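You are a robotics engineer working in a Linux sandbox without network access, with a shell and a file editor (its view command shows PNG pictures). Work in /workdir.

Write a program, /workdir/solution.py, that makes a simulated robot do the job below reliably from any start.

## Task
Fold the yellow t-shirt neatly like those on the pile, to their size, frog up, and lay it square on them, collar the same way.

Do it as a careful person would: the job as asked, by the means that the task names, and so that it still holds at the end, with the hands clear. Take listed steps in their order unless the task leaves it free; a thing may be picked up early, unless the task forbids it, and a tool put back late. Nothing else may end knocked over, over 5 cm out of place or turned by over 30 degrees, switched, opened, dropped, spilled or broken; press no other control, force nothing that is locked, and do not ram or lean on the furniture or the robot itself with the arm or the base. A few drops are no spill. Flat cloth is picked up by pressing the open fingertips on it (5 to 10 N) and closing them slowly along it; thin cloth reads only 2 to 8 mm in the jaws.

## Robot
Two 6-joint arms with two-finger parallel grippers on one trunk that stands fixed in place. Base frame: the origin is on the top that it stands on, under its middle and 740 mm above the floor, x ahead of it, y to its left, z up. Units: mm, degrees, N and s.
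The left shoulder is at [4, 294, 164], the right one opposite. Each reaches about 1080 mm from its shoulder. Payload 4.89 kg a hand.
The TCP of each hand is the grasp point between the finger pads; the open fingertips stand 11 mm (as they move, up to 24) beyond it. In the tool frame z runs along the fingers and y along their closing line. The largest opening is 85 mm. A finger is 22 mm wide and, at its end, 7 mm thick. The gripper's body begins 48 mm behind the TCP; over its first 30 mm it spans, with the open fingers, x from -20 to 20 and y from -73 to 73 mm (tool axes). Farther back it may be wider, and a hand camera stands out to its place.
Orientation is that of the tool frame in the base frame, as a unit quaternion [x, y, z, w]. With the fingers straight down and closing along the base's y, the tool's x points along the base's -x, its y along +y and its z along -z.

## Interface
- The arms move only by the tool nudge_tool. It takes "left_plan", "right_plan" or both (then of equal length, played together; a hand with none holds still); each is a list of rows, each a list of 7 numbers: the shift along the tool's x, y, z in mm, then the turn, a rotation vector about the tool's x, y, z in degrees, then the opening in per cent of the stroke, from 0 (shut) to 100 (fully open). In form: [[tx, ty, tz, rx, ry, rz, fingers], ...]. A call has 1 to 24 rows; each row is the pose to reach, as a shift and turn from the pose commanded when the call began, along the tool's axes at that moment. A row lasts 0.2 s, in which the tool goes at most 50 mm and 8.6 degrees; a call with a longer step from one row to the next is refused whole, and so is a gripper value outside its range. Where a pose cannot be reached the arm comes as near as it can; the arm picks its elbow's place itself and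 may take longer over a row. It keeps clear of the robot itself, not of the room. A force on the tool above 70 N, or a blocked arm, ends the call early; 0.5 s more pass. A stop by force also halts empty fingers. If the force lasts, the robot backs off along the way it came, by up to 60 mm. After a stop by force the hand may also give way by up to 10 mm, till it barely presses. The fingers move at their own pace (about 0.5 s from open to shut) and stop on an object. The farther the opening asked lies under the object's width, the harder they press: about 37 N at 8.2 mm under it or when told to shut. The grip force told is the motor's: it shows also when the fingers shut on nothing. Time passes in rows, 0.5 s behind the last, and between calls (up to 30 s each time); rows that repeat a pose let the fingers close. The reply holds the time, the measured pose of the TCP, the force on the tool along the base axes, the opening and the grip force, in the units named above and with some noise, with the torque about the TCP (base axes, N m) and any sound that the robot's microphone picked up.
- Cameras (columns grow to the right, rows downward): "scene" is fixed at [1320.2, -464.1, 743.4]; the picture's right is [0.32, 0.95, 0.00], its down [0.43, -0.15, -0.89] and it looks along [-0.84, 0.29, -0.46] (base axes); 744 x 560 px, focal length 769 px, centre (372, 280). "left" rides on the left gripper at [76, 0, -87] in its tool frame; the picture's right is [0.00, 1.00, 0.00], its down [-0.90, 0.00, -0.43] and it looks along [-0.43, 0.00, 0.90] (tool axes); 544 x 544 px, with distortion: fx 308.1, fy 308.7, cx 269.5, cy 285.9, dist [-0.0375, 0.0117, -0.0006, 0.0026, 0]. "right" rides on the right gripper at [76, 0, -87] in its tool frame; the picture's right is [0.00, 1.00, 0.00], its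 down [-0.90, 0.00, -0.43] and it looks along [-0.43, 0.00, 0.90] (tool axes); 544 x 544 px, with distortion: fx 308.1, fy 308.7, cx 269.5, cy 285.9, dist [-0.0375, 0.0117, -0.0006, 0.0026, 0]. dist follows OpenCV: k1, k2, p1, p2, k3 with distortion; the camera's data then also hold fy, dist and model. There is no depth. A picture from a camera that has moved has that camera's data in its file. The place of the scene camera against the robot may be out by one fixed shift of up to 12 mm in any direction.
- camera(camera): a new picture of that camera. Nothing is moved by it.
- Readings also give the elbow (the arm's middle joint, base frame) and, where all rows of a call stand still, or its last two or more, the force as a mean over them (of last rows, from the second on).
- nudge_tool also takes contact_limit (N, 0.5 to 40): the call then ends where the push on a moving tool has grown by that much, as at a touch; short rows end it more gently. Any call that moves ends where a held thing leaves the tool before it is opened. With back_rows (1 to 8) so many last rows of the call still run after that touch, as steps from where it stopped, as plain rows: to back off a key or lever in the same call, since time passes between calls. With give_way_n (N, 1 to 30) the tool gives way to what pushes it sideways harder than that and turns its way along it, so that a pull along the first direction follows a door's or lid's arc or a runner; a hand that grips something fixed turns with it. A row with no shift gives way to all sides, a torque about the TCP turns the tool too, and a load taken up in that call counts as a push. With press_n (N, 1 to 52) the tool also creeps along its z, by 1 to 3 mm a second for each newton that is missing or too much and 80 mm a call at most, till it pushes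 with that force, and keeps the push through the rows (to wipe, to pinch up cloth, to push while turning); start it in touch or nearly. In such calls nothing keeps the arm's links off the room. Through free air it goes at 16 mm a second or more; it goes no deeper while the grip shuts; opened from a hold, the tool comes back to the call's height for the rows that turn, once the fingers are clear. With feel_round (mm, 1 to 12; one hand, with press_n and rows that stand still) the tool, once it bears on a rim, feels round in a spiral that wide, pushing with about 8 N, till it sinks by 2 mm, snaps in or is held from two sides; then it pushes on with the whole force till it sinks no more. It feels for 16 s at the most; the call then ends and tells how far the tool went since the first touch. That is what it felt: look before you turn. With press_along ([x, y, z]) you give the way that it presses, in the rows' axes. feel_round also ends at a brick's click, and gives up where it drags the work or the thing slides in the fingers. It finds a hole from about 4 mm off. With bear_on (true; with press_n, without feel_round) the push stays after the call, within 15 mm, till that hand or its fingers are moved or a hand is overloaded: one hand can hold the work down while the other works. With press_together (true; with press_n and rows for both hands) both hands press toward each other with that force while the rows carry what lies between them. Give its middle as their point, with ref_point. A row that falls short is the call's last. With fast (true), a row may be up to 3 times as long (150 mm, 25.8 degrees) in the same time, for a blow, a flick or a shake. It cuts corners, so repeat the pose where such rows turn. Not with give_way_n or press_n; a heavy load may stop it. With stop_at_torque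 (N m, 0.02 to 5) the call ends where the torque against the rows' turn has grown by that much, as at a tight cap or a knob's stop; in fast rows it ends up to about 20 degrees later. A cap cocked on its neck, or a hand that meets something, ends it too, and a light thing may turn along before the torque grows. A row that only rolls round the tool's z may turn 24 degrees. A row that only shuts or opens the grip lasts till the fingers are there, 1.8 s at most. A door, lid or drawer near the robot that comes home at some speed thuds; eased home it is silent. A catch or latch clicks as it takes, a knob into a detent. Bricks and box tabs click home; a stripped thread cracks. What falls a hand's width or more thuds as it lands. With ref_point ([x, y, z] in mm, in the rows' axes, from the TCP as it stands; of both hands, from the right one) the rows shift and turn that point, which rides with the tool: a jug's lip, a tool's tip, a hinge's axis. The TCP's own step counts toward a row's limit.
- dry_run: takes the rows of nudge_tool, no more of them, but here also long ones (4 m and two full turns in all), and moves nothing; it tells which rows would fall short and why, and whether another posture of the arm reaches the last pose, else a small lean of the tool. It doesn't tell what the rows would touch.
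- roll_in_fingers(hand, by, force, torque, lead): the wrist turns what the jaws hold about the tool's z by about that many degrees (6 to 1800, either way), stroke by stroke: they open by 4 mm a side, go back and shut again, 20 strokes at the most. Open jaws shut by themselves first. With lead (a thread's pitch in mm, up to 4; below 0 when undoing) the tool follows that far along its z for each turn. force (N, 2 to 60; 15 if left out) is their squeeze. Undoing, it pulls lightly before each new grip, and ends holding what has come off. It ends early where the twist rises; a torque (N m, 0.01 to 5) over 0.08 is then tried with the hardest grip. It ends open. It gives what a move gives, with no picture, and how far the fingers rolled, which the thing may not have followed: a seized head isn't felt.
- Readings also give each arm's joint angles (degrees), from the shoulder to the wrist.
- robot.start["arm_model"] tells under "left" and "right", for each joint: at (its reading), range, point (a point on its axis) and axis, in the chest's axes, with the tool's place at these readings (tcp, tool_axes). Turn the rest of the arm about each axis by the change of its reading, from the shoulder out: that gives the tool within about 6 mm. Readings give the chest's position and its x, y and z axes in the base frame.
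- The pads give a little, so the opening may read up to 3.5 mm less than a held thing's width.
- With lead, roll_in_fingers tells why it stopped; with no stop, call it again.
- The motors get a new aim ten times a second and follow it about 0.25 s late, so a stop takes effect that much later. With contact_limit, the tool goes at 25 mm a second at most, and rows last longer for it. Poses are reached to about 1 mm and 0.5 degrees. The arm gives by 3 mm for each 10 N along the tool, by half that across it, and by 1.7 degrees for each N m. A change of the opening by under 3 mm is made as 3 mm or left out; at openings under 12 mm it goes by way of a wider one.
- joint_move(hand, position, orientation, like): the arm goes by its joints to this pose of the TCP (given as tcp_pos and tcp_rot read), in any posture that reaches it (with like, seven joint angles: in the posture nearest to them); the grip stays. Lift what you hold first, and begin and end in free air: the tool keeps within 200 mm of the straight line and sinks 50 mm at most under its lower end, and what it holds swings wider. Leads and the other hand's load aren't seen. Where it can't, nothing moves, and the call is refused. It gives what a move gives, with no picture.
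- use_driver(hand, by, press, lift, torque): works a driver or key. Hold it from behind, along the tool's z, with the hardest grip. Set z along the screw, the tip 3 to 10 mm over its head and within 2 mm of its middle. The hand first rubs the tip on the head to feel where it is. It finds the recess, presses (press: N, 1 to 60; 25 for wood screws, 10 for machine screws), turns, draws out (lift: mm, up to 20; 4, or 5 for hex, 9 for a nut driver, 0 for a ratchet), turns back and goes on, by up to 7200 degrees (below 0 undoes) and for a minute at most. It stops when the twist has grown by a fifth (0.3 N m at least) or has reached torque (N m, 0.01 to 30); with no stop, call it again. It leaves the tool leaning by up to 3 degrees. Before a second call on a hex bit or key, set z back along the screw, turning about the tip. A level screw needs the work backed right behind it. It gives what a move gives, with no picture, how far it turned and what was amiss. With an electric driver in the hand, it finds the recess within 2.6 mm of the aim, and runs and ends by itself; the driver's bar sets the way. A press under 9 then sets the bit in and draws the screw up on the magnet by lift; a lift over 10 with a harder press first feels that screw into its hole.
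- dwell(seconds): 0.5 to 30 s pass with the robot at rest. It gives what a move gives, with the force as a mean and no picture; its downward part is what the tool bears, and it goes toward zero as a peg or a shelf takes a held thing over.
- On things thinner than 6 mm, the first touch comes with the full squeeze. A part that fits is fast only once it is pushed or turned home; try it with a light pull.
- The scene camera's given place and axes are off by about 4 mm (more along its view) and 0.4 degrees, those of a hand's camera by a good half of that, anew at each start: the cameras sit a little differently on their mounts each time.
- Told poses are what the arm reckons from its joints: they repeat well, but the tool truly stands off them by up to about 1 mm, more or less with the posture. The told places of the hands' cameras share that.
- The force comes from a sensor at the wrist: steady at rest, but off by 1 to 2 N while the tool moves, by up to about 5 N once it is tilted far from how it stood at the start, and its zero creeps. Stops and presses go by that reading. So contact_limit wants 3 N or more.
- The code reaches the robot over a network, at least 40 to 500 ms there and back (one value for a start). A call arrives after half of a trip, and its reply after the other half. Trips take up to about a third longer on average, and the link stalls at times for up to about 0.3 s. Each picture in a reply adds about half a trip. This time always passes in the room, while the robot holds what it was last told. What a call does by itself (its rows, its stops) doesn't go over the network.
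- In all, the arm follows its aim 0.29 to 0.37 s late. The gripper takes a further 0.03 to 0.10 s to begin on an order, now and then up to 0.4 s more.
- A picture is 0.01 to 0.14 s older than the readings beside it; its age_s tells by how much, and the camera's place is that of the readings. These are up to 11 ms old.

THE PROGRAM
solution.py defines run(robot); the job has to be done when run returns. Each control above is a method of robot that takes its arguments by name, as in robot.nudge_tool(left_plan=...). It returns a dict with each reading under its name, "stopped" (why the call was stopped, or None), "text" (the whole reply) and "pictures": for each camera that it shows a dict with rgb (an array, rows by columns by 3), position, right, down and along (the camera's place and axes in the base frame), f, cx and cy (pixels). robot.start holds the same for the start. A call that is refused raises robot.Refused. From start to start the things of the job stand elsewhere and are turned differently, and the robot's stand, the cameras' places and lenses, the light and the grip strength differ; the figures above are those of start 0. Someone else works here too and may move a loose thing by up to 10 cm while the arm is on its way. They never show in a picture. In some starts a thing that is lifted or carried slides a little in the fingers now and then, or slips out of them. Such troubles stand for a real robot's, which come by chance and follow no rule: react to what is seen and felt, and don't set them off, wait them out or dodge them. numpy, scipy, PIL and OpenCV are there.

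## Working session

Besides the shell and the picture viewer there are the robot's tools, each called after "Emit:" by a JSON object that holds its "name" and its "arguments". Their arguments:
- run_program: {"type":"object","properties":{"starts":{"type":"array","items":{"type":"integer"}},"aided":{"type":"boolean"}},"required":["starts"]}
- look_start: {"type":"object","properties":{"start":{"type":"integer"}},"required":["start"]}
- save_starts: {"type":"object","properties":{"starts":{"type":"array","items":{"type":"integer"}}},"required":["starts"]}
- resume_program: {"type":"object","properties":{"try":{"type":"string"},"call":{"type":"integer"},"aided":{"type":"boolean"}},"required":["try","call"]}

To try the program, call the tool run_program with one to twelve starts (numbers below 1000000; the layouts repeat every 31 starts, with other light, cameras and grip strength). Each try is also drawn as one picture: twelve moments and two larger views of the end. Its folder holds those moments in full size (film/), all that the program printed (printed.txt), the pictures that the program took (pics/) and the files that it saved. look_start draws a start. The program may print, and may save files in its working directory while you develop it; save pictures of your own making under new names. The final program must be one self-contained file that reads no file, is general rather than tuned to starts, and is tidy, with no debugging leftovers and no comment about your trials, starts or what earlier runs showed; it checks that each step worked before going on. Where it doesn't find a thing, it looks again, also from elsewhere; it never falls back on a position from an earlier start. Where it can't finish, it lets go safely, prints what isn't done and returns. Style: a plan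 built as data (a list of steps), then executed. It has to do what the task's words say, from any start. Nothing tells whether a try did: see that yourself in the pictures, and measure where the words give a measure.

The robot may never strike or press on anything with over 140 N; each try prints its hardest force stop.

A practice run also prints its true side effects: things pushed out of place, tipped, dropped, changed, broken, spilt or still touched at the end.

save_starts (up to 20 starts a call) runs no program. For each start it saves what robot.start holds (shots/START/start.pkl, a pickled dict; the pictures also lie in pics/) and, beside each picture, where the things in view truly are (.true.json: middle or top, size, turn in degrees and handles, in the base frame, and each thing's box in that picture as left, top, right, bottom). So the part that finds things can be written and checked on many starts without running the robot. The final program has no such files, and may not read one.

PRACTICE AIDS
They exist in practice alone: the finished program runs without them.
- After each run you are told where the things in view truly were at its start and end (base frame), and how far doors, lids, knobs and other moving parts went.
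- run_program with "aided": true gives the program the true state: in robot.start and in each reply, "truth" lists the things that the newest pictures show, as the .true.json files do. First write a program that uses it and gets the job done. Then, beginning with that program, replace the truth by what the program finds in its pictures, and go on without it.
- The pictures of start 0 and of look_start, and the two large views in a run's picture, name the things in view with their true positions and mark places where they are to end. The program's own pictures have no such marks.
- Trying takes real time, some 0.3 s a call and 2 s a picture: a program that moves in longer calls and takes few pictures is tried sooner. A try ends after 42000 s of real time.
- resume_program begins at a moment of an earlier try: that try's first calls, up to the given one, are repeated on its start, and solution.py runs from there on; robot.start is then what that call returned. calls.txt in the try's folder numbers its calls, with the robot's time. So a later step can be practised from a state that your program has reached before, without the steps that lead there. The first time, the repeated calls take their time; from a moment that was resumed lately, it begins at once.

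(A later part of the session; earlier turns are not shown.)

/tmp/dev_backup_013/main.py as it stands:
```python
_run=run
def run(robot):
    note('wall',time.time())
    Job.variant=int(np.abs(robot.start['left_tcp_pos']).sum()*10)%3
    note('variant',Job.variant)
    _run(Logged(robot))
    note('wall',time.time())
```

```bash
cd /workdir; ls; ls dev; cat mk.sh; wc -l dev/core.py dev/vision.py dev/handle.py dev/job.py dev/plan.py dev/devwrap.py dev/main.py; cat dev/core.py
```

```text
dev
mk.sh
montage.py
pics
runs
shots
solution.py
start0
view
body.py
core.py
devwrap.py
dry.npz
dry.py
dry2.py
dry3.py
dry4.py
dry5.py
e1.py
e2.py
e3.py
e4.py
e5.py
fake.py
handle.py
job.py
job8.py
keys.py
kin.py
ld.py
lib0.py
main.py
onpile.py
plan.py
r1.py
r2.py
r3.py
rx.py
seq.py
show.py
smoke.py
t.py
vis0.py
vision.py
why.py
zoom.py
#!/bin/bash
cd /workdir/dev; cat "$@" > ../solution.py
  326 dev/core.py
  234 dev/vision.py
  108 dev/handle.py
  362 dev/job.py
   63 dev/plan.py
   27 dev/devwrap.py
    7 dev/main.py
 1127 total
import itertools
from dataclasses import dataclass, replace
from functools import partial
from typing import Callable

import cv2
import numpy as np
from scipy import ndimage, optimize
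from scipy.spatial.transform import Rotation

HANDS = ("left", "right")
SIDE = {"left": 1.0, "right": -1.0}
DOWN = np.diag([-1.0, 1.0, -1.0])
UP = np.array([0.0, 0.0, 1.0])
TIP = 24.0            # shut fingertips beyond the TCP
STROKE = 85.0
FINGER = 7.0          # a fingertip's thickness
OPENING = 32.0        # a pinch starts from this opening
WALL = 550.0          # the hands stay over their own table, and so do the elbows where a wall stands
ROW_MM, ROW_DEG, CALL_ROWS = 48.0, 8.0, 24


class Setback(Exception):
    """A move did not go as planned."""


# ---------------------------------------------------------------- geometry

def unit(v):
    v = np.asarray(v, float)
    return v / max(np.linalg.norm(v), 1e-9)


def heading(v):
    return float(np.degrees(np.arctan2(v[1], v[0])))


def direction(angle):
    return np.array([np.cos(np.radians(angle)), np.sin(np.radians(angle))])


def across(v):
    return np.array([-v[1], v[0]])


def wrap(angle, period=360.0):
    return (angle + period / 2) % period - period / 2


def at(xy, z):
    return np.array([xy[0], xy[1], z], float)


def tool_axes(yaw, lean):
    """Tool frames for a yaw and for leans (degrees that the wrist leans along x and y)."""
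    lean = np.atleast_2d(lean)
    tilt = Rotation.from_rotvec(np.c_[-lean[:, 1], lean[:, 0], np.zeros(len(lean))], degrees=True)
    return (tilt * Rotation.from_euler("z", yaw, degrees=True)).as_matrix() @ DOWN


def tcp_offset(axes, opening):
    """From the place between the fingertips, at the height of their lowest corner, to the TCP."""
    dip = 11 * np.abs(axes[..., 2, 0]) + (opening / 2 + FINGER) * np.abs(axes[..., 2, 1])
    return np.multiply.outer(dip, UP) - TIP * axes[..., 2]


def yaw_and_lean(axes):
    back = -axes[:, 2]
    lean = unit(back[:2]) * np.degrees(np.arccos(np.clip(back[2], -1, 1)))
    level = DOWN @ tool_axes(0.0, lean)[0].T @ axes
    return heading(-level[:2, 0]), lean


# ---------------------------------------------------------------- arm model

TOOL_BALLS = np.array([[0, 0, -185, 48], [0, 0, -130, 46], [0, 0, -75, 40], [0, 42, -50, 24],
                       [0, -42, -50, 24], [82, 0, -110, 34], [-38, 0, -85, 28], [0, 0, -260, 55]], float)
RADII = np.r_[80, 66, 56, 56, 56, 64, 64, 45, 45, 58, 55, 55, TOOL_BALLS[:, 3], 14, 14]
ELBOW, WRIST, HAND = 6, 9, 12
MAST = np.array([[25, 0, 65, 55]] + [[-0.24 * z + 12, 0, z, 24] for z in range(130, 900, 50)], float)


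def gaps(a, radii_a, b, radii_b):
    """Least gap between two sets of balls, for each pose of the first."""
    apart = np.linalg.norm(a[:, :, None] - b, axis=-1)
    return (apart - radii_a[:, None] - radii_b).min(axis=(1, 2))


def arm_balls(hand, tip, axes, opening, elbow_room):
    """Balls that cover the arm in these tool poses, and its room (mm) to each of its limits."""
    s = SIDE[hand]
    base = np.array([60.0, 420.0 * s, 164.0])
    z = axes[:, :, 2]
    tcp = tip - TIP * z
    hub = tcp - 242 * z - base
    radius = np.hypot(hub[:, 0], hub[:, 1])
    turn = np.arctan2(hub[:, 1], hub[:, 0]) + s * np.arcsin(134 / np.maximum(radius, 135))
    out = np.c_[np.cos(turn), np.sin(turn), np.zeros(len(turn))]
    inward = -s * np.cross(UP, out)
    link = -s * np.cross(z, inward)
    link /= np.linalg.norm(link, axis=1, keepdims=True)
    wrist = hub - 100 * link
    far, high = (wrist * out).sum(1), wrist[:, 2]
    span = np.hypot(far, high)
    bend = np.arccos(np.clip((span ** 2 - 425 ** 2 - 392 ** 2) / (2 * 425 * 392), -1, 1))
    rise = np.arctan2(far, high) - np.arctan2(392 * np.sin(bend), 425 + 392 * np.cos(bend))
    roll = np.degrees(np.arctan2((np.cross(link, -axes[:, :, 0]) * z).sum(1), -(link * axes[:, :, 0]).sum(1)))
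    upper = 425 * (np.sin(rise)[:, None] * out + np.cos(rise)[:, None] * UP)
    elbow = upper + 7 * inward
    knuckle = wrist - 127 * inward
    links = [0 * upper - 100 * UP] + [138 * inward + upper * t for t in np.linspace(0, 1, 5)]
    links += [elbow + (knuckle - elbow) * t for t in np.linspace(0, 1, 4)] + [wrist, hub]
    tool = np.r_[TOOL_BALLS[:, :3], [[0, sign * (opening / 2 + FINGER), 0] for sign in (1, -1)]]
    balls = np.concatenate([np.stack(links, 1) + base, tcp[:, None] + tool @ axes.transpose(0, 2, 1)], 1)
    wide = np.abs(balls[:, :, 1])
    room = np.stack([
        805 - span, span - 168, radius - 190, 3 * (168 - np.abs(roll)),
        elbow_room - 72 - wide[:, [ELBOW, WRIST]].max(1),
        (WALL - wide[:, WRIST + 1:] - RADII[WRIST + 1:]).min(1),
        (balls[:, WRIST:-2, 2] - RADII[WRIST:-2]).min(1) + 10,
        gaps(balls[:, 1:], RADII[1:], MAST[:, :3], MAST[:, 3]) - 10,
        gaps(balls[:, HAND:], RADII[HAND:], balls[:, None, :6], RADII[:6]) - 5], 1)
    return balls, room


def crowding(room, comfort=12.0):
    return (np.maximum(comfort - room, 0) ** 2).sum(-1)


# ---------------------------------------------------------------- motion

@dataclass
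class Way:
    """A waypoint of one hand: fingertip place, yaw, opening (mm), lean, and how far the lean may differ."""
    tip: np.ndarray
    yaw: float
    opening: float
    lean: tuple = (0.0, 0.0)
    slack: float = 60.0
    level: bool = False       # keep both fingertips at one height
    speed: float = ROW_MM

    def vector(self):
        return np.r_[self.tip, self.yaw, self.opening, self.lean]

    def leans(self):
        if self.level:
            return self.lean + np.arange(-(self.slack // 5), self.slack // 5 + 1)[:, None] * 5 * direction(self.yaw)
        steps = np.arange(-(self.slack // 9), self.slack // 9 + 1) * 9
        grid = np.stack(np.meshgrid(steps, steps), -1).reshape(-1, 2)
        grid = self.lean + grid[np.hypot(*grid.T) <= self.slack]
        return grid[np.hypot(*grid.T) <= max(55, np.hypot(*self.lean) + 1)]


def refine(paths, fineness=1):
    """Cuts the hands' paths into short parts; returns the nodes and where the given waypoints lie among them."""
    nodes = {hand: [path[0]] for hand, path in paths.items()}
    marks = [0]
    for k in range(1, len(paths["left"])):
        steps = [np.abs(path[k].vector() - path[k - 1].vector()) for path in paths.values()]
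        parts = fineness * (1 + int(max(max(np.linalg.norm(step[:3]) / 90, step[3] / 28) for step in steps)))
        for hand, path in paths.items():
            a, b = path[k - 1], path[k]
            for t in np.arange(1, parts) / parts:
                v = a.vector() + t * (b.vector() - a.vector())
                free = 60.0 if v[2] > 110 and max(a.slack, b.slack) > 0 else max(a.slack, b.slack)
                nodes[hand].append(Way(v[:3], v[3], v[4], v[5:], free, speed=b.speed))
            nodes[hand].append(b)
        marks.append(marks[-1] + parts)
    return nodes, marks


def gap_between(balls, others):
    return gaps(balls[:, 1:], RADII[1:], others[..., 1:, :], RADII[1:]) - 22


def room_along(poses, elbow_room):
    """For each of a run of poses of both hands, the arms' room to each of their limits."""
    (left, left_room), (right, right_room) = (
        arm_balls(hand, poses[hand][:, :3], np.concatenate([tool_axes(v[3], v[5:]) for v in poses[hand]]),
                  poses[hand][-1, 4], elbow_room[hand]) for hand in HANDS)
    return np.c_[left_room, right_room, gap_between(left, right[:, None])]


def choose_leans(nodes, elbow_room, largest_step=180.0):
    """Leans the tools along their paths so that both arms keep clear; returns the poses and how awkward they are."""
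    options = {}
    for hand, ways in nodes.items():
        options[hand] = []
        for way in ways:
            leans = way.leans()
            balls, room = arm_balls(hand, way.tip, tool_axes(way.yaw, leans), way.opening, elbow_room[hand])
            options[hand].append((leans, balls, crowding(room) + 0.05 * ((leans - way.lean) ** 2).sum(1)))
    chosen, costs = {}, {}
    for hand, other in (HANDS, HANDS[::-1]) * 2:
        total, links = np.zeros(1), []
        for k, (leans, balls, cost) in enumerate(options[hand]):
            if other in chosen:
                cost = cost + crowding(gap_between(balls, options[other][k][1][chosen[other][k]])[:, None])
            change = np.linalg.norm(options[hand][max(k - 1, 0)][0][:, None] - leans, axis=-1)
            step = total[:, None] + 0.1 * change ** 2 + 100 * np.maximum(change - largest_step, 0) ** 2
            links.append(step.argmin(0))
            total = step.min(0) + cost
        picks, costs[hand] = [int(total.argmin())], total.min()
        for link in links[:0:-1]:
            picks.append(int(link[picks[-1]]))
        chosen[hand] = picks[::-1]
    poses = {hand: np.array([replace(way, lean=option[0][i]).vector()
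                             for way, option, i in zip(nodes[hand], options[hand], chosen[hand])]) for hand in HANDS}
    return poses, sum(costs.values())


class Arms:
    """Moves both hands through waypoints given in the base frame."""

    def __init__(self, robot):
        self.robot = robot
        self.reading = robot.start
        self.elbow_room = dict.fromkeys(HANDS, WALL)
        self.pose = {}
        for hand in HANDS:
            self.pose[hand] = Way(np.zeros(3), 0.0, 0.0 if self.reading[hand + "_finger_force"] > 5 else self.width(hand))
            self.follow(hand, True)

    def width(self, hand):
        return float(self.reading[hand + "_gripper_width"])

    def force(self, hand):
        return np.array(self.reading[hand + "_force"])

    def holds(self, hand):
        return self.width(hand) > 0.8

    def follow(self, hand, turned):
        """Brings the commanded pose, which the rows count from, in line with the reading."""
        way = self.pose[hand]
        axes = Rotation.from_quat(self.reading[hand + "_tcp_rot"]).as_matrix()
        yaw, lean = yaw_and_lean(axes)
        if turned or max(abs(wrap(yaw - way.yaw)), *np.abs(lean - way.lean)) > 2:
            way = replace(way, yaw=way.yaw + wrap(yaw - way.yaw), lean=lean)
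        axes = tool_axes(way.yaw, way.lean)[0]
        push = -self.force(hand) @ axes[:, 2]
        tcp = np.array(self.reading[hand + "_tcp_pos"]) + axes[:, 2] * (0.3 * push if push > 3 else 0)
        self.pose[hand] = replace(way, tip=tcp - tcp_offset(axes, way.opening))

    def here(self, hand):
        return replace(self.pose[hand], slack=0.0, level=False, speed=ROW_MM)

    def plan(self, paths, upto=None, fineness=1):
        """Rows (pose vectors) for each hand up to a waypoint, the arms' least room, and how awkward the paths are."""
        count = len(next(iter(paths.values())))
        full = {hand: [self.here(hand)] + list(paths.get(hand, [self.here(hand)] * count)) for hand in HANDS}
        nodes, marks = refine(full, fineness)
        poses, cost = choose_leans(nodes, self.elbow_room, 180.0 if fineness == 1 else 14.0)
        effort = np.zeros(marks[-1])
        for hand in paths:
            change = np.diff(poses[hand], axis=0)
            turn = np.linalg.norm(change[:, [3, 5, 6]], axis=1)
            shift = np.linalg.norm(change[:, :3], axis=1) + 0.8 * np.hypot(*change[:, 5:].T)
            effort = np.maximum.reduce([effort, turn / (ROW_DEG - 0.5), np.abs(change[:, 4]) / 40,
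                                        shift / [way.speed for way in nodes[hand][1:]]])
        clock = np.r_[0, np.cumsum(effort + 1e-3)]
        times = np.concatenate([[0]] + [np.linspace(clock[a], clock[b], int(clock[b] - clock[a]) + 2)[1:]
                                        for a, b in zip(marks, marks[1:][:upto])])
        rows = {hand: np.stack([np.interp(times, clock, column) for column in poses[hand].T], 1) for hand in HANDS}
        room = room_along(rows, self.elbow_room)
        # a tight start does not count as long as it gets no tighter
        room = np.where(room > room[0] - 3, np.maximum(room, 5), room).min()
        plan = {hand: rows[hand][1:] for hand in paths}, room, cost / fineness + 10 * len(times) + 10 * min(room, 0) ** 2
        if room < -6 and fineness == 1:
            return max(plan, self.plan(paths, upto, 3), key=lambda option: option[1])
        return plan

    def send(self, rows, **options):
        """Plays rows; returns why they were stopped, if they were."""
        count = len(next(iter(rows.values())))
        for part in np.array_split(np.arange(count), -(-count // CALL_ROWS)):
            plans = {}
            for hand, poses in rows.items():
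                way, poses = self.pose[hand], poses[part]
                start = tool_axes(way.yaw, way.lean)[0]
                axes = np.concatenate([tool_axes(v[3], v[5:]) for v in poses])
                shifts = (poses[:, :3] + tcp_offset(axes, poses[:, 4]) - way.tip - tcp_offset(start, way.opening)) @ start
                turns = Rotation.from_matrix(start.T @ axes).as_rotvec(degrees=True)
                plans[hand + "_plan"] = np.c_[shifts, turns, np.clip(poses[:, 4] / STROKE * 100, 0, 100)].tolist()
            try:
                self.reading = self.robot.nudge_tool(**plans, **options)
                stopped = self.reading["stopped"]
            except self.robot.Refused as refusal:
                self.reading = self.robot.dwell(seconds=0.5)
                stopped = str(refusal)
            for hand, poses in rows.items():
                v = poses[part[-1]]
                shut = stopped and self.pose[hand].opening == 0 and self.width(hand) < 15
                self.pose[hand] = Way(v[:3], v[3], 0.0 if shut else v[4], v[5:])
                self.follow(hand, bool(stopped))
                if not stopped and not options and np.linalg.norm(self.pose[hand].tip - v[:3]) > 14:
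                    stopped = "the %s hand fell short" % hand
            if stopped:
                return stopped
        return None

    def play(self, plan, **options):
        rows, room, _ = plan
        if room < -15:
            raise Setback("the arms have no room for a move")
        stopped = self.send(rows, **options)
        if stopped and not ("contact_limit" in options and "as was asked" in stopped):
            raise Setback(stopped)

    def move(self, paths, upto=None, **options):
        self.play(self.plan(paths, upto), **options)

    def travel(self, paths):
        """Takes the empty hands to their paths and along them, one after the other where that gives more room."""
        plans = [self.plan(paths)]
        if plans[0][1] < 5:
            for first, second in (HANDS, HANDS[::-1]):
                waiting = replace(self.here(second), slack=45.0 if self.pose[second].tip[2] > 60 else 0.0)
                plans.append(self.plan({first: paths[first][:1] + paths[first], second: [waiting] + paths[second]}))
            home = {hand: [Way(np.array([430.0, 290 * SIDE[hand], 300.0]), 0.0, self.pose[hand].opening)] for hand in HANDS}
            plans.append(self.plan({hand: home[hand] + paths[hand] for hand in HANDS}))
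        self.play(min(plans, key=lambda plan: plan[2]))

    def picture(self, camera):
        return self.robot.camera(camera=camera)["pictures"][camera]
```

```bash
cd /workdir; cat dev/vision.py
```

```text
# ---------------------------------------------------------------- vision

SHIRT_LENGTH, SHIRT_WIDTH = 428.0, 302.0
FOLDED_LENGTH, FOLDED_WIDTH = 214.0, 182.0
FROG_BELOW_MIDDLE, FROG_SLANT = 46.0, 1.5
PILE_HEIGHT = 42.0
# half the outline of the spread shirt, up from the hem and out from the middle
SHIRT = np.array([[0, 151], [110, 151], [232, 152], [225, 180], [303, 243], [380, 132], [428, 52]], float)
PX = 2.0
ORIGIN = np.array([-20.0, -540.0])
GRID = ORIGIN + PX * np.stack(np.meshgrid(np.arange(410), np.arange(540), indexing="ij"), -1)


def sample(image, points, outside=0.0):
    return ndimage.map_coordinates(image.astype(float), np.moveaxis((points - ORIGIN) / PX, -1, 0),
                                   order=1, cval=outside)


def paint(polygon):
    mask = np.zeros(GRID.shape[:2], np.uint8)
    cv2.fillPoly(mask, [np.round((polygon - ORIGIN) / PX)[:, ::-1].astype(np.int32)], 1)
    return mask > 0


def grow(mask, mm):
    return cv2.distanceTransform((~mask).astype(np.uint8), cv2.DIST_L2, 5) <= mm / PX


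def pieces(mask, least):
    """The connected parts of a mask that cover at least so many square millimetres, largest first."""
    labels, _ = ndimage.label(mask)
    areas = np.bincount(labels.ravel())[1:] * PX ** 2
    return [labels == i + 1 for i in np.argsort(-areas) if areas[i] >= least]


class TopView:
    """A hand camera's picture laid out on a level plane, with the colours taken relative to the table's."""

    def __init__(self, picture, height):
        self.picture, self.eye, self.height = picture, np.array(picture["position"], float), height
        rgb, self.seen = self.pixels(GRID)
        middle = rgb[self.seen & (np.abs(GRID[..., 0] - 330) < 200) & (np.abs(GRID[..., 1]) < 480)]
        blueness = middle[:, 2] / middle.sum(1)
        self.colour = rgb / np.median(middle[blueness > np.percentile(blueness, 85) - 0.04], axis=0)
        red, green, blue = cv2.GaussianBlur(self.colour, (0, 0), 0.7).transpose(2, 0, 1)
        yellow = (blue < 0.7 * green) & (green > 0.76 * red) & (green - blue > 0.14)
        self.frog = self.seen & (green > 1.2 * red) & (green > 1.25 * blue) & (green > 0.3)
        self.water = self.seen & (green > 1.25 * red) & (blue > 1.2 * red) & (green > 0.4) & grow(yellow, 25)
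        cloth = self.seen & (yellow | self.frog | self.water | grow(self.frog, 30) & (green > 1.2 * red)) & (GRID[..., 0] > 10) & (np.abs(GRID[..., 1]) < 530)
        self.cloth = ndimage.binary_fill_holes(ndimage.binary_closing(ndimage.binary_opening(cloth), iterations=2))

    def pixels(self, points):
        """The colours at a grid of places on the plane, and which of them the picture shows."""
        camera = self.picture
        rays = np.dstack([points, np.full(points.shape[:2], self.height)]) - self.eye
        depth = np.maximum(rays @ camera["along"], 1.0)
        u, v = rays @ camera["right"] / depth, rays @ camera["down"] / depth
        k1, k2, p1, p2, k3 = camera.get("dist", np.zeros(5))
        r = np.minimum(u * u + v * v, 2)
        gain = 1 + r * (k1 + r * (k2 + r * k3))
        column = camera["f"] * (u * gain + 2 * p1 * u * v + p2 * (r + 2 * u * u)) + camera["cx"]
        row = camera.get("fy", camera["f"]) * (v * gain + p1 * (r + 2 * v * v) + 2 * p2 * u * v) + camera["cy"]
        image = np.asarray(camera["rgb"], np.float32)
        fingers = (v > 0.55) | (v > 0.125) & (np.abs(u) > 0.3) & (np.abs(u) < 0.3 + 1.6 * v)
        seen = (r < 2) & (row > 1) & (column > 1) & (column < image.shape[1] - 2) & ~fingers
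        return cv2.remap(image, column.astype(np.float32), row.astype(np.float32), cv2.INTER_LINEAR) + 1, seen

    def shifted(self, points, height):
        """Where points that stand at another height show in this view."""
        return self.eye[:2] + (points - self.eye[:2]) * (self.eye[2] - self.height) / (self.eye[2] - height)

    def shows_all_of(self, mask):
        return bool(self.seen[grow(mask, 5)].all())

    def add(self, other):
        """Fills in from another view what this one does not show."""
        for name in ("cloth", "frog", "water", "seen"):
            setattr(self, name, getattr(self, name) | getattr(other, name) & ~ndimage.binary_erosion(self.seen, iterations=3))

    def far_edge(self):
        """How far ahead the bare table reaches."""
        bare = self.seen & ~grow(self.cloth, 25) & (np.abs(GRID[..., 1]) < 440)
        shade = np.log(cv2.GaussianBlur(self.colour, (0, 0), 1.0) + 0.02)
        step = np.abs(shade[6:] - shade[:-6]).max(-1) > 0.13
        both = bare[6:] & bare[:-6]
        edge = ((step & both).sum(1) > 0.75 * both.sum(1)) & (both.sum(1) > 25) & (GRID[3:-3, 0, 0] > 420)
        return float(GRID[3:-3, 0, 0][edge][0]) + 5 if edge.any() else float(GRID[bare][:, 0].max())


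@dataclass
class Box:
    """A rectangle: its middle, the heading of its collar end, and its size along and across that."""
    middle: np.ndarray
    angle: float
    length: float
    width: float

    def point(self, along, aside=0.0):
        axis = direction(self.angle)
        return self.middle + np.multiply.outer(along, axis) + np.multiply.outer(aside, across(axis))

    def local(self, points):
        axis = direction(self.angle)
        return (points - self.middle) @ np.stack([axis, across(axis)], 1)

    def corners(self, margin=0.0):
        return self.point(np.array([1, 1, -1, -1]) * (self.length / 2 + margin),
                          np.array([1, -1, -1, 1]) * (self.width / 2 + margin))

    def distance(self, points):
        over = np.abs(self.local(points)) - [self.length / 2, self.width / 2]
        return np.linalg.norm(np.maximum(over, 0), axis=-1) + np.minimum(over.max(-1), 0)


def outline(mask):
    contours, _ = cv2.findContours(mask.astype(np.uint8), cv2.RETR_EXTERNAL, cv2.CHAIN_APPROX_NONE)
    return ORIGIN + PX * max(contours, key=len)[:, 0, ::-1]


def depth_map(mask):
    """How far each place lies inside a mask (mm; below zero outside)."""
    return PX * (ndimage.distance_transform_edt(mask) - ndimage.distance_transform_edt(~mask))


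def find_prints(view):
    """For each whole frog on its water, the folded shirt that it would belong to, and how much of its rim shows there."""
    found = []
    for frog in pieces(ndimage.binary_opening(view.frog, iterations=2), 3500):
        waters = [water for water in pieces(view.water & grow(frog, 26), 600) if (water & grow(frog, 6)).any()]
        if waters and view.shows_all_of(frog | waters[0]):
            middle = GRID[frog].mean(0)
            angle = heading(middle - GRID[waters[0]].mean(0)) - FROG_SLANT
            box = Box(middle + FROG_BELOW_MIDDLE * direction(angle), angle, FOLDED_LENGTH, FOLDED_WIDTH)
            corners = box.corners()
            rim = corners + np.linspace(0, 1, 12)[:, None, None] * (np.roll(corners, 1, 0) - corners)
            found.append((box, (np.abs(sample(depth_map(view.cloth), rim)) < 12).mean()))
    return found


def find_pile(picture):
    prints = [entry for entry in find_prints(TopView(picture, PILE_HEIGHT)) if entry[1] > 0.5]
    return max(prints, key=lambda entry: entry[1])[0] if prints else None


def footing(inside, spots, closing):
    """How far inside the cloth both open fingers stand."""
    half = (OPENING + FINGER) / 2 * direction(closing).T
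    return np.minimum(sample(inside, spots + half), sample(inside, spots - half))


def tip_grip(mask, tip):
    """The spot nearest to a tip of the cloth where both fingers find cloth, and the heading of their closing line."""
    points = GRID[mask]
    pointing = heading(tip - points[np.linalg.norm(points - tip, axis=1) < 60].mean(0))
    depth, shift, turn = (part.ravel() for part in np.meshgrid(np.arange(16, 60, 2), np.arange(-12, 13, 2), [90, 65, 115, 0]))
    spots = tip - np.outer(depth, direction(pointing)) + np.outer(shift, direction(pointing + 90))
    lacking = np.maximum(4.5 - footing(depth_map(mask), spots, pointing + turn), 0)
    best = (np.hypot(depth, shift) + np.abs(turn - 90) / 8 + 10 * lacking).argmin()
    return spots[best], pointing + turn[best]


def first_footing(mask, outside, inward, least):
    """The first place on the way in from outside that lies at least so far inside the cloth."""
    places = outside + np.outer(np.arange(0, 200), inward)
    return places[np.minimum(sample(depth_map(mask), places), least).argmax()]


def stitching(view, edge):
    """How clearly a dark line runs along a piece of the outline, a hem's width inside it."""
    dips = []
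    for part in np.array_split(edge[8:-8], 7):
        along = np.linalg.svd(part - part.mean(0))[2][0]
        along *= np.sign(along @ (part[-1] - part[0]))
        strip = part.mean(0) + np.arange(-18, 19)[:, None, None] * along + np.arange(0, 24)[:, None] * across(along)
        shade = np.log(view.pixels(strip)[0][..., :2].mean(axis=(0, 2)))
        dips.append((np.minimum(shade[:-8], shade[8:]) - shade[4:-4])[4:].max())
    return float(np.median(dips))


def find_hem(view, mask):
    """The two ends of a straight, stitched edge of a hem's length; the cloth lies to the left of their line."""
    rim = outline(mask)
    count = len(rim)
    back, ahead = (np.roll(rim, k, 0) - rim for k in (10, -10))
    bend = wrap(np.degrees(np.arctan2(ahead[:, 1], ahead[:, 0]) - np.arctan2(-back[:, 1], -back[:, 0])))
    corners = np.flatnonzero((bend > 40) & (bend + np.arange(count) * 1e-6 == ndimage.maximum_filter1d(
        bend + np.arange(count) * 1e-6, 21, mode="wrap")))
    found = []
    for i, j in itertools.permutations(corners, 2):
        edge, chord = np.roll(rim, -i, 0)[:(j - i) % count + 1], rim[j] - rim[i]
        if 255 < np.linalg.norm(chord) < 330 and np.abs((edge - rim[i]) @ across(unit(chord))).max() < 22:
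            found.append((stitching(view, edge), rim[i], rim[j]))
    found = sorted((entry for entry in found if entry[0] > 0.04), key=lambda entry: -entry[0])
    return found[0][1:] if found else None


def farthest_pair(mask):
    rim = outline(mask)
    i, j = np.unravel_index(np.linalg.norm(rim[:, None] - rim, axis=-1).argmax(), (len(rim), len(rim)))
    return rim[i], rim[j]


def shirt_points(body, points):
    """Places on a shirt's body, given as in SHIRT."""
    return body.point(*((points / [SHIRT_LENGTH, SHIRT_WIDTH] - [0.5, 0]) * [body.length, body.width]).T)


def find_body(mask):
    """The shirt's body where its hem and both sides show, and how far its shoulders are off their places."""
    rim, inside = outline(mask), depth_map(mask)
    steps = np.linspace(0, 1, 12)[:, None]
    lines = [a + steps * np.subtract(b, a) for a, b in (((0, 10), (0, 120)), ((30, 151), (190, 151)), ((385, 124), (422, 62)))]
    hem, sides, shoulders = (np.r_[line, line * [1, -1]] for line in lines)

    def misfit(numbers, points):
        return sample(inside, shirt_points(Box(numbers[:2], *numbers[2:]), points), -30)

    guesses = []
    for angle in range(0, 360, 4):
        a, b = (rim[(rim @ direction(angle + turn)).argmax()] for turn in (135, -135))
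        width, axis = np.linalg.norm(a - b), across(unit(b - a))
        if 230 < width < 330:
            guesses.append(np.r_[(a + b + axis * SHIRT_LENGTH) / 2, heading(axis), SHIRT_LENGTH, max(width, 280)])
    if not guesses:
        return None, np.inf
    probes = np.r_[hem, sides, shoulders]
    guess = min(guesses, key=lambda numbers: np.minimum(np.abs(misfit(numbers, probes)), 25).mean())
    fit = optimize.least_squares(lambda numbers: np.r_[misfit(numbers, probes), (numbers[3] - SHIRT_LENGTH) / 4],
                                 guess, loss="soft_l1", f_scale=3.0, max_nfev=40).x
    if np.abs(misfit(fit, np.r_[hem, sides])).mean() > 7 or fit[3] < 270 or not 265 < fit[4] < 335:
        return None, np.inf
    return Box(fit[:2], *fit[2:]), np.abs(misfit(fit, shoulders)).reshape(2, -1).mean(1).max()
```

```bash
cd /workdir; cat dev/handle.py; cat dev/plan.py dev/devwrap.py dev/main.py
```

```text
# ---------------------------------------------------------------- handling cloth

PRESS = 7.0
RELEASE_LEAN = 58.0       # the hand leans this far to lay a turned-over edge down flat


@dataclass
class Grip:
    """One hand's part in a carry: where it pinches, the heading of its closing line, and where it goes from there.

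    The yaws of the route count from the yaw of the pinch."""
    spot: np.ndarray
    closing: float
    route: list = ()
    top: float = 7.0
    opening: float = OPENING
    lean: tuple = (0.0, 0.0)

    def path(self, yaw):
        """Two waypoints down to the cloth, then the route."""
        down = [Way(at(self.spot, self.top + rise), yaw, self.opening, self.lean, 45.0, self.opening > 0) for rise in (60, 0)]
        return down + [replace(way, yaw=way.yaw + yaw) for way in self.route]


def edge_grip(mask, outside, inward, least=4.5, tilt=5.0, opening=OPENING, top=5.0):
    """A grip across the edge that is met on the way in from outside, and the place of the cloth under its inner finger."""
    outer = first_footing(mask, outside, inward, least)
    inner = outer + inward * (opening + FINGER)
    return Grip((outer + inner) / 2, heading(inward), (), top, opening, -tilt * inward), inner


def assign(grips, idle, hands, elbow_room):
    """Picks the hands and yaws that suit these grips best; returns the arms' room, those hands and the paths of both."""
    options = []
    for order in itertools.permutations(hands, len(grips)):
        for yaws in itertools.product(*([wrap(grip.closing - 90), wrap(grip.closing + 90)] for grip in grips)):
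            paths = {hand: grip.path(yaw) for hand, grip, yaw in zip(order, grips, yaws)}
            count = len(paths[order[0]])
            paths = {hand: paths.get(hand, [idle[hand]] * count) for hand in HANDS}
            poses, cost = choose_leans(refine(paths)[0], elbow_room)
            options.append((cost + 0.5 * max(np.abs(yaws)), poses, order, paths))
    _, poses, order, paths = min(options, key=lambda option: option[0])
    return room_along(poses, elbow_room).min(), order, paths


def span_between(grips):
    """The length of cloth that is left between two pinches."""
    line = grips[0].spot - grips[1].spot
    return np.linalg.norm(line) - sum(grip.opening / 4 * abs(direction(grip.closing) @ unit(line)) for grip in grips)


def together(grips, route):
    """Two grips that keep the cloth between them taut while their middle follows a route."""
    angle, span = heading(grips[0].spot - grips[1].spot), span_between(grips)
    return [replace(grip, route=[replace(way, tip=way.tip + at(direction(angle + way.yaw), 0) * sign * span / 2) for way in route])
            for grip, sign in zip(grips, (1, -1))]


def hoisting(start, end, height, turn):
    """The route that lifts cloth at one place and hangs it up, turned, over another."""
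    return [Way(at(start, 110), 0.0, 0.0)] + [
        Way(at(start + share * (end - start), 110 + (height - 110) * min(1.6 * share, 1)), share * turn, 0.0)
        for share in (0.3, 0.65, 1.0)]


def releasing(end, rest, travel, turn, lean):
    """The route that puts a pinch down at this height, opens it and draws the fingers out along the way it travelled."""
    away = end + travel * (10 + 0.35 * lean)
    return [Way(at(end, rest), turn, 0.0, travel * lean), Way(at(end, rest), turn, 26.0, travel * lean),
            Way(at(away, rest + 20), turn, 26.0, travel * lean), Way(at(away, rest + 75), turn, 26.0)]


def laying(start, end, travel, length, turn, drag, lean=0.0):
    """The route that hangs cloth of this length up, lays it down so that it trails behind a place, and lets go."""
    first = end - travel * (length + drag)
    return hoisting(start, first, length + 25, turn) + [
        Way(at(first + travel * 45, length - 20), turn, 0.0),
        Way(at(end - travel * 55, 40), turn, 0.0, travel * lean)] + releasing(end, 5.0, travel, turn, lean)


def folding(grip, end, rest):
    """The route that folds a pinched spot over to a place and lets it go at this height."""
    radius, inward = np.linalg.norm(end - grip.spot) / 2, unit(end - grip.spot)
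    route = [Way(at(grip.spot + inward * radius * far, radius * high + rest * far / 2 + 4), 0.0, 0.0,
                 inward * RELEASE_LEAN * part + np.multiply(grip.lean, 1 - part))
             for far, high, part in ((0.3, 0.7, 0.25), (1.0, 0.85, 0.6), (1.7, 0.5, 0.9))]
    return route + releasing(end, rest, inward, 0.0, RELEASE_LEAN)


def turning_over(start, inward, length, foot, travel):
    """The route that hangs a folded shirt up by its open end, stands its fold on the pile and lays it down from there."""
    turn = wrap(heading(travel) - heading(inward))
    lifted, end = start + inward * length * 0.8, foot + travel * length
    lean, hung = RELEASE_LEAN * travel, length + PILE_HEIGHT
    route = [Way(at(start + inward * 15, 45), 0.0, 0.0, speed=25),
             Way(at(start + inward * 55, length * 0.75), 0.0, 0.0, speed=30),
             Way(at(lifted, hung + 35), 0.0, 0.0, speed=30),
             Way(at((lifted + foot) / 2, hung + 45), turn / 2, 0.0, speed=32),
             Way(at(foot - travel * 10, hung + 35), turn, 0.0, speed=22),
             Way(at(foot, hung + 2), turn, 0.0, speed=15)]
    route += [Way(at(foot + travel * length * far, PILE_HEIGHT + 12 * far + length * high), turn, 0.0, lean * part, 120, speed=25)
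              for far, high, part in ((0.35, 0.8, 0.4), (0.75, 0.42, 0.8))]
    return route + [Way(at(end, PILE_HEIGHT + 6), turn, 0.0, lean, 120, speed=20),
                    Way(at(end, PILE_HEIGHT + 5), turn, 30.0, lean, 120),
                    Way(at(end + travel * 50, PILE_HEIGHT + 12), turn, 30.0, lean, 120, speed=25),
                    Way(at(end + travel * 30, PILE_HEIGHT + 80), turn, 30.0)]


# ---------------------------------------------------------------- the plan

@dataclass
class Step:
    """Something to do, how to see that it is done, how often to try, and whether the shirt still lies fit for another try."""
    name: str
    act: Callable
    done: Callable
    tries: int = 1
    fit_to_retry: Callable = lambda job: True


PLAN = [
    Step("find the pile", Job.survey, Job.knows_pile, 2),
    Step("spread the shirt face down", Job.spread, Job.lies_flat, 14),
    Step("fold in the first side", partial(Job.fold_side, sign=1), partial(Job.side_folded, sign=1), 3, Job.in_place),
    Step("fold in the second side", partial(Job.fold_side, sign=-1), partial(Job.side_folded, sign=-1), 3, Job.in_place),
    Step("fold the hem up to the shoulders", Job.fold_half, Job.halved, 3, Job.in_place),
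    Step("turn the shirt over onto the pile", Job.lay_on_pile, Job.on_pile, 3, lambda job: not job.laid and job.halved()),
    Step("smooth the shoulders", Job.smooth, partial(Job.on_pile, margin=25.0)),
]
START_OVER_AT, ROUNDS = 1, 1


def carry_out(job, step):
    """Tries a step until a fresh look shows it done."""
    for _ in range(step.tries):
        note("STEP", step.name)
        try:
            step.act(job)
        except Setback as setback:
            note("setback", setback)
            job.let_go()
        job.look()
        if step.done(job):
            return True
        if not step.fit_to_retry(job):
            break
    return False


def execute(job):
    """Goes through the plan, and spreads the shirt anew if a fold turns out badly; returns the steps that are not done."""
    index, rounds = 0, 1
    try:
        while index < len(PLAN):
            if carry_out(job, PLAN[index]):
                index += 1
            elif index > START_OVER_AT and rounds < ROUNDS:
                index, rounds = START_OVER_AT, rounds + 1
            else:
                break
    except Setback as setback:
        print("Stopped: %s." % setback)
        job.let_go()
    return PLAN[index:]


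def run(robot):
    left = execute(Job(robot))
    print("Not done: %s." % "; ".join(step.name for step in left) if left else "The shirt lies folded on the pile.")


import time, json
np.set_printoptions(precision=1, suppress=True, linewidth=200)
def note(*a):
    with open('log.txt','a') as f: print(*a,file=f)
class Logged:
    def __init__(s,robot): s.r=robot; s.start=robot.start; s.Refused=robot.Refused; s.n=0; s.t=robot.start.get('t',0)
    def nudge_tool(s,**kw):
        t0=time.time(); s.n+=1; o=s.r.nudge_tool(**kw)
        hs=[h for h in HANDS if h+'_plan' in kw]
        note(f"#{s.n} t={o['t']:.1f} (+{o['t']-s.t:.1f}) real={time.time()-t0:.0f} rows={len(kw[hs[0]+'_plan'])}",{k:v for k,v in kw.items() if not k.endswith('plan')} or '',o['stopped'] or '')
        s.t=o['t']
        for h in hs:
            ax=Rotation.from_quat(o[h+'_tcp_rot']).as_matrix(); y,l=yaw_and_lean(ax)
            note(f"      {h} tip {np.array(o[h+'_tcp_pos'])+TIP*ax[:,2]} yaw {y:.0f} lean {l} F {o[h+'_force']} w {o[h+'_gripper_width']} gf {o[h+'_finger_force']}")
        return o
    def dwell(s,**kw):
        s.n+=1; note(f'#{s.n} dwell'); return s.r.dwell(**kw)
    def camera(s,**kw):
        s.n+=1; o=s.r.camera(**kw)
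        tr=[x for x in o.get('truth',[]) or [] if x['name']=='yellow t-shirt']
        note(f"#{s.n} pic {kw['camera']}",json.dumps({k:v for k,v in tr[0].items() if k in('own_corners','lies_open','neck','top_z','centre','corners')}) if tr else '')
        return o
def which(robot):
    k=np.r_[robot.start['left_tcp_pos'],robot.start['right_tcp_pos']]
    return min(KEYS,key=lambda n:np.abs(k-KEYS[n]).sum())
_run=run
def run(robot):
    note('wall',time.time())
    Job.variant=int(np.abs(robot.start['left_tcp_pos']).sum()*10)%3
    note('variant',Job.variant)
    _run(Logged(robot))
    note('wall',time.time())
```

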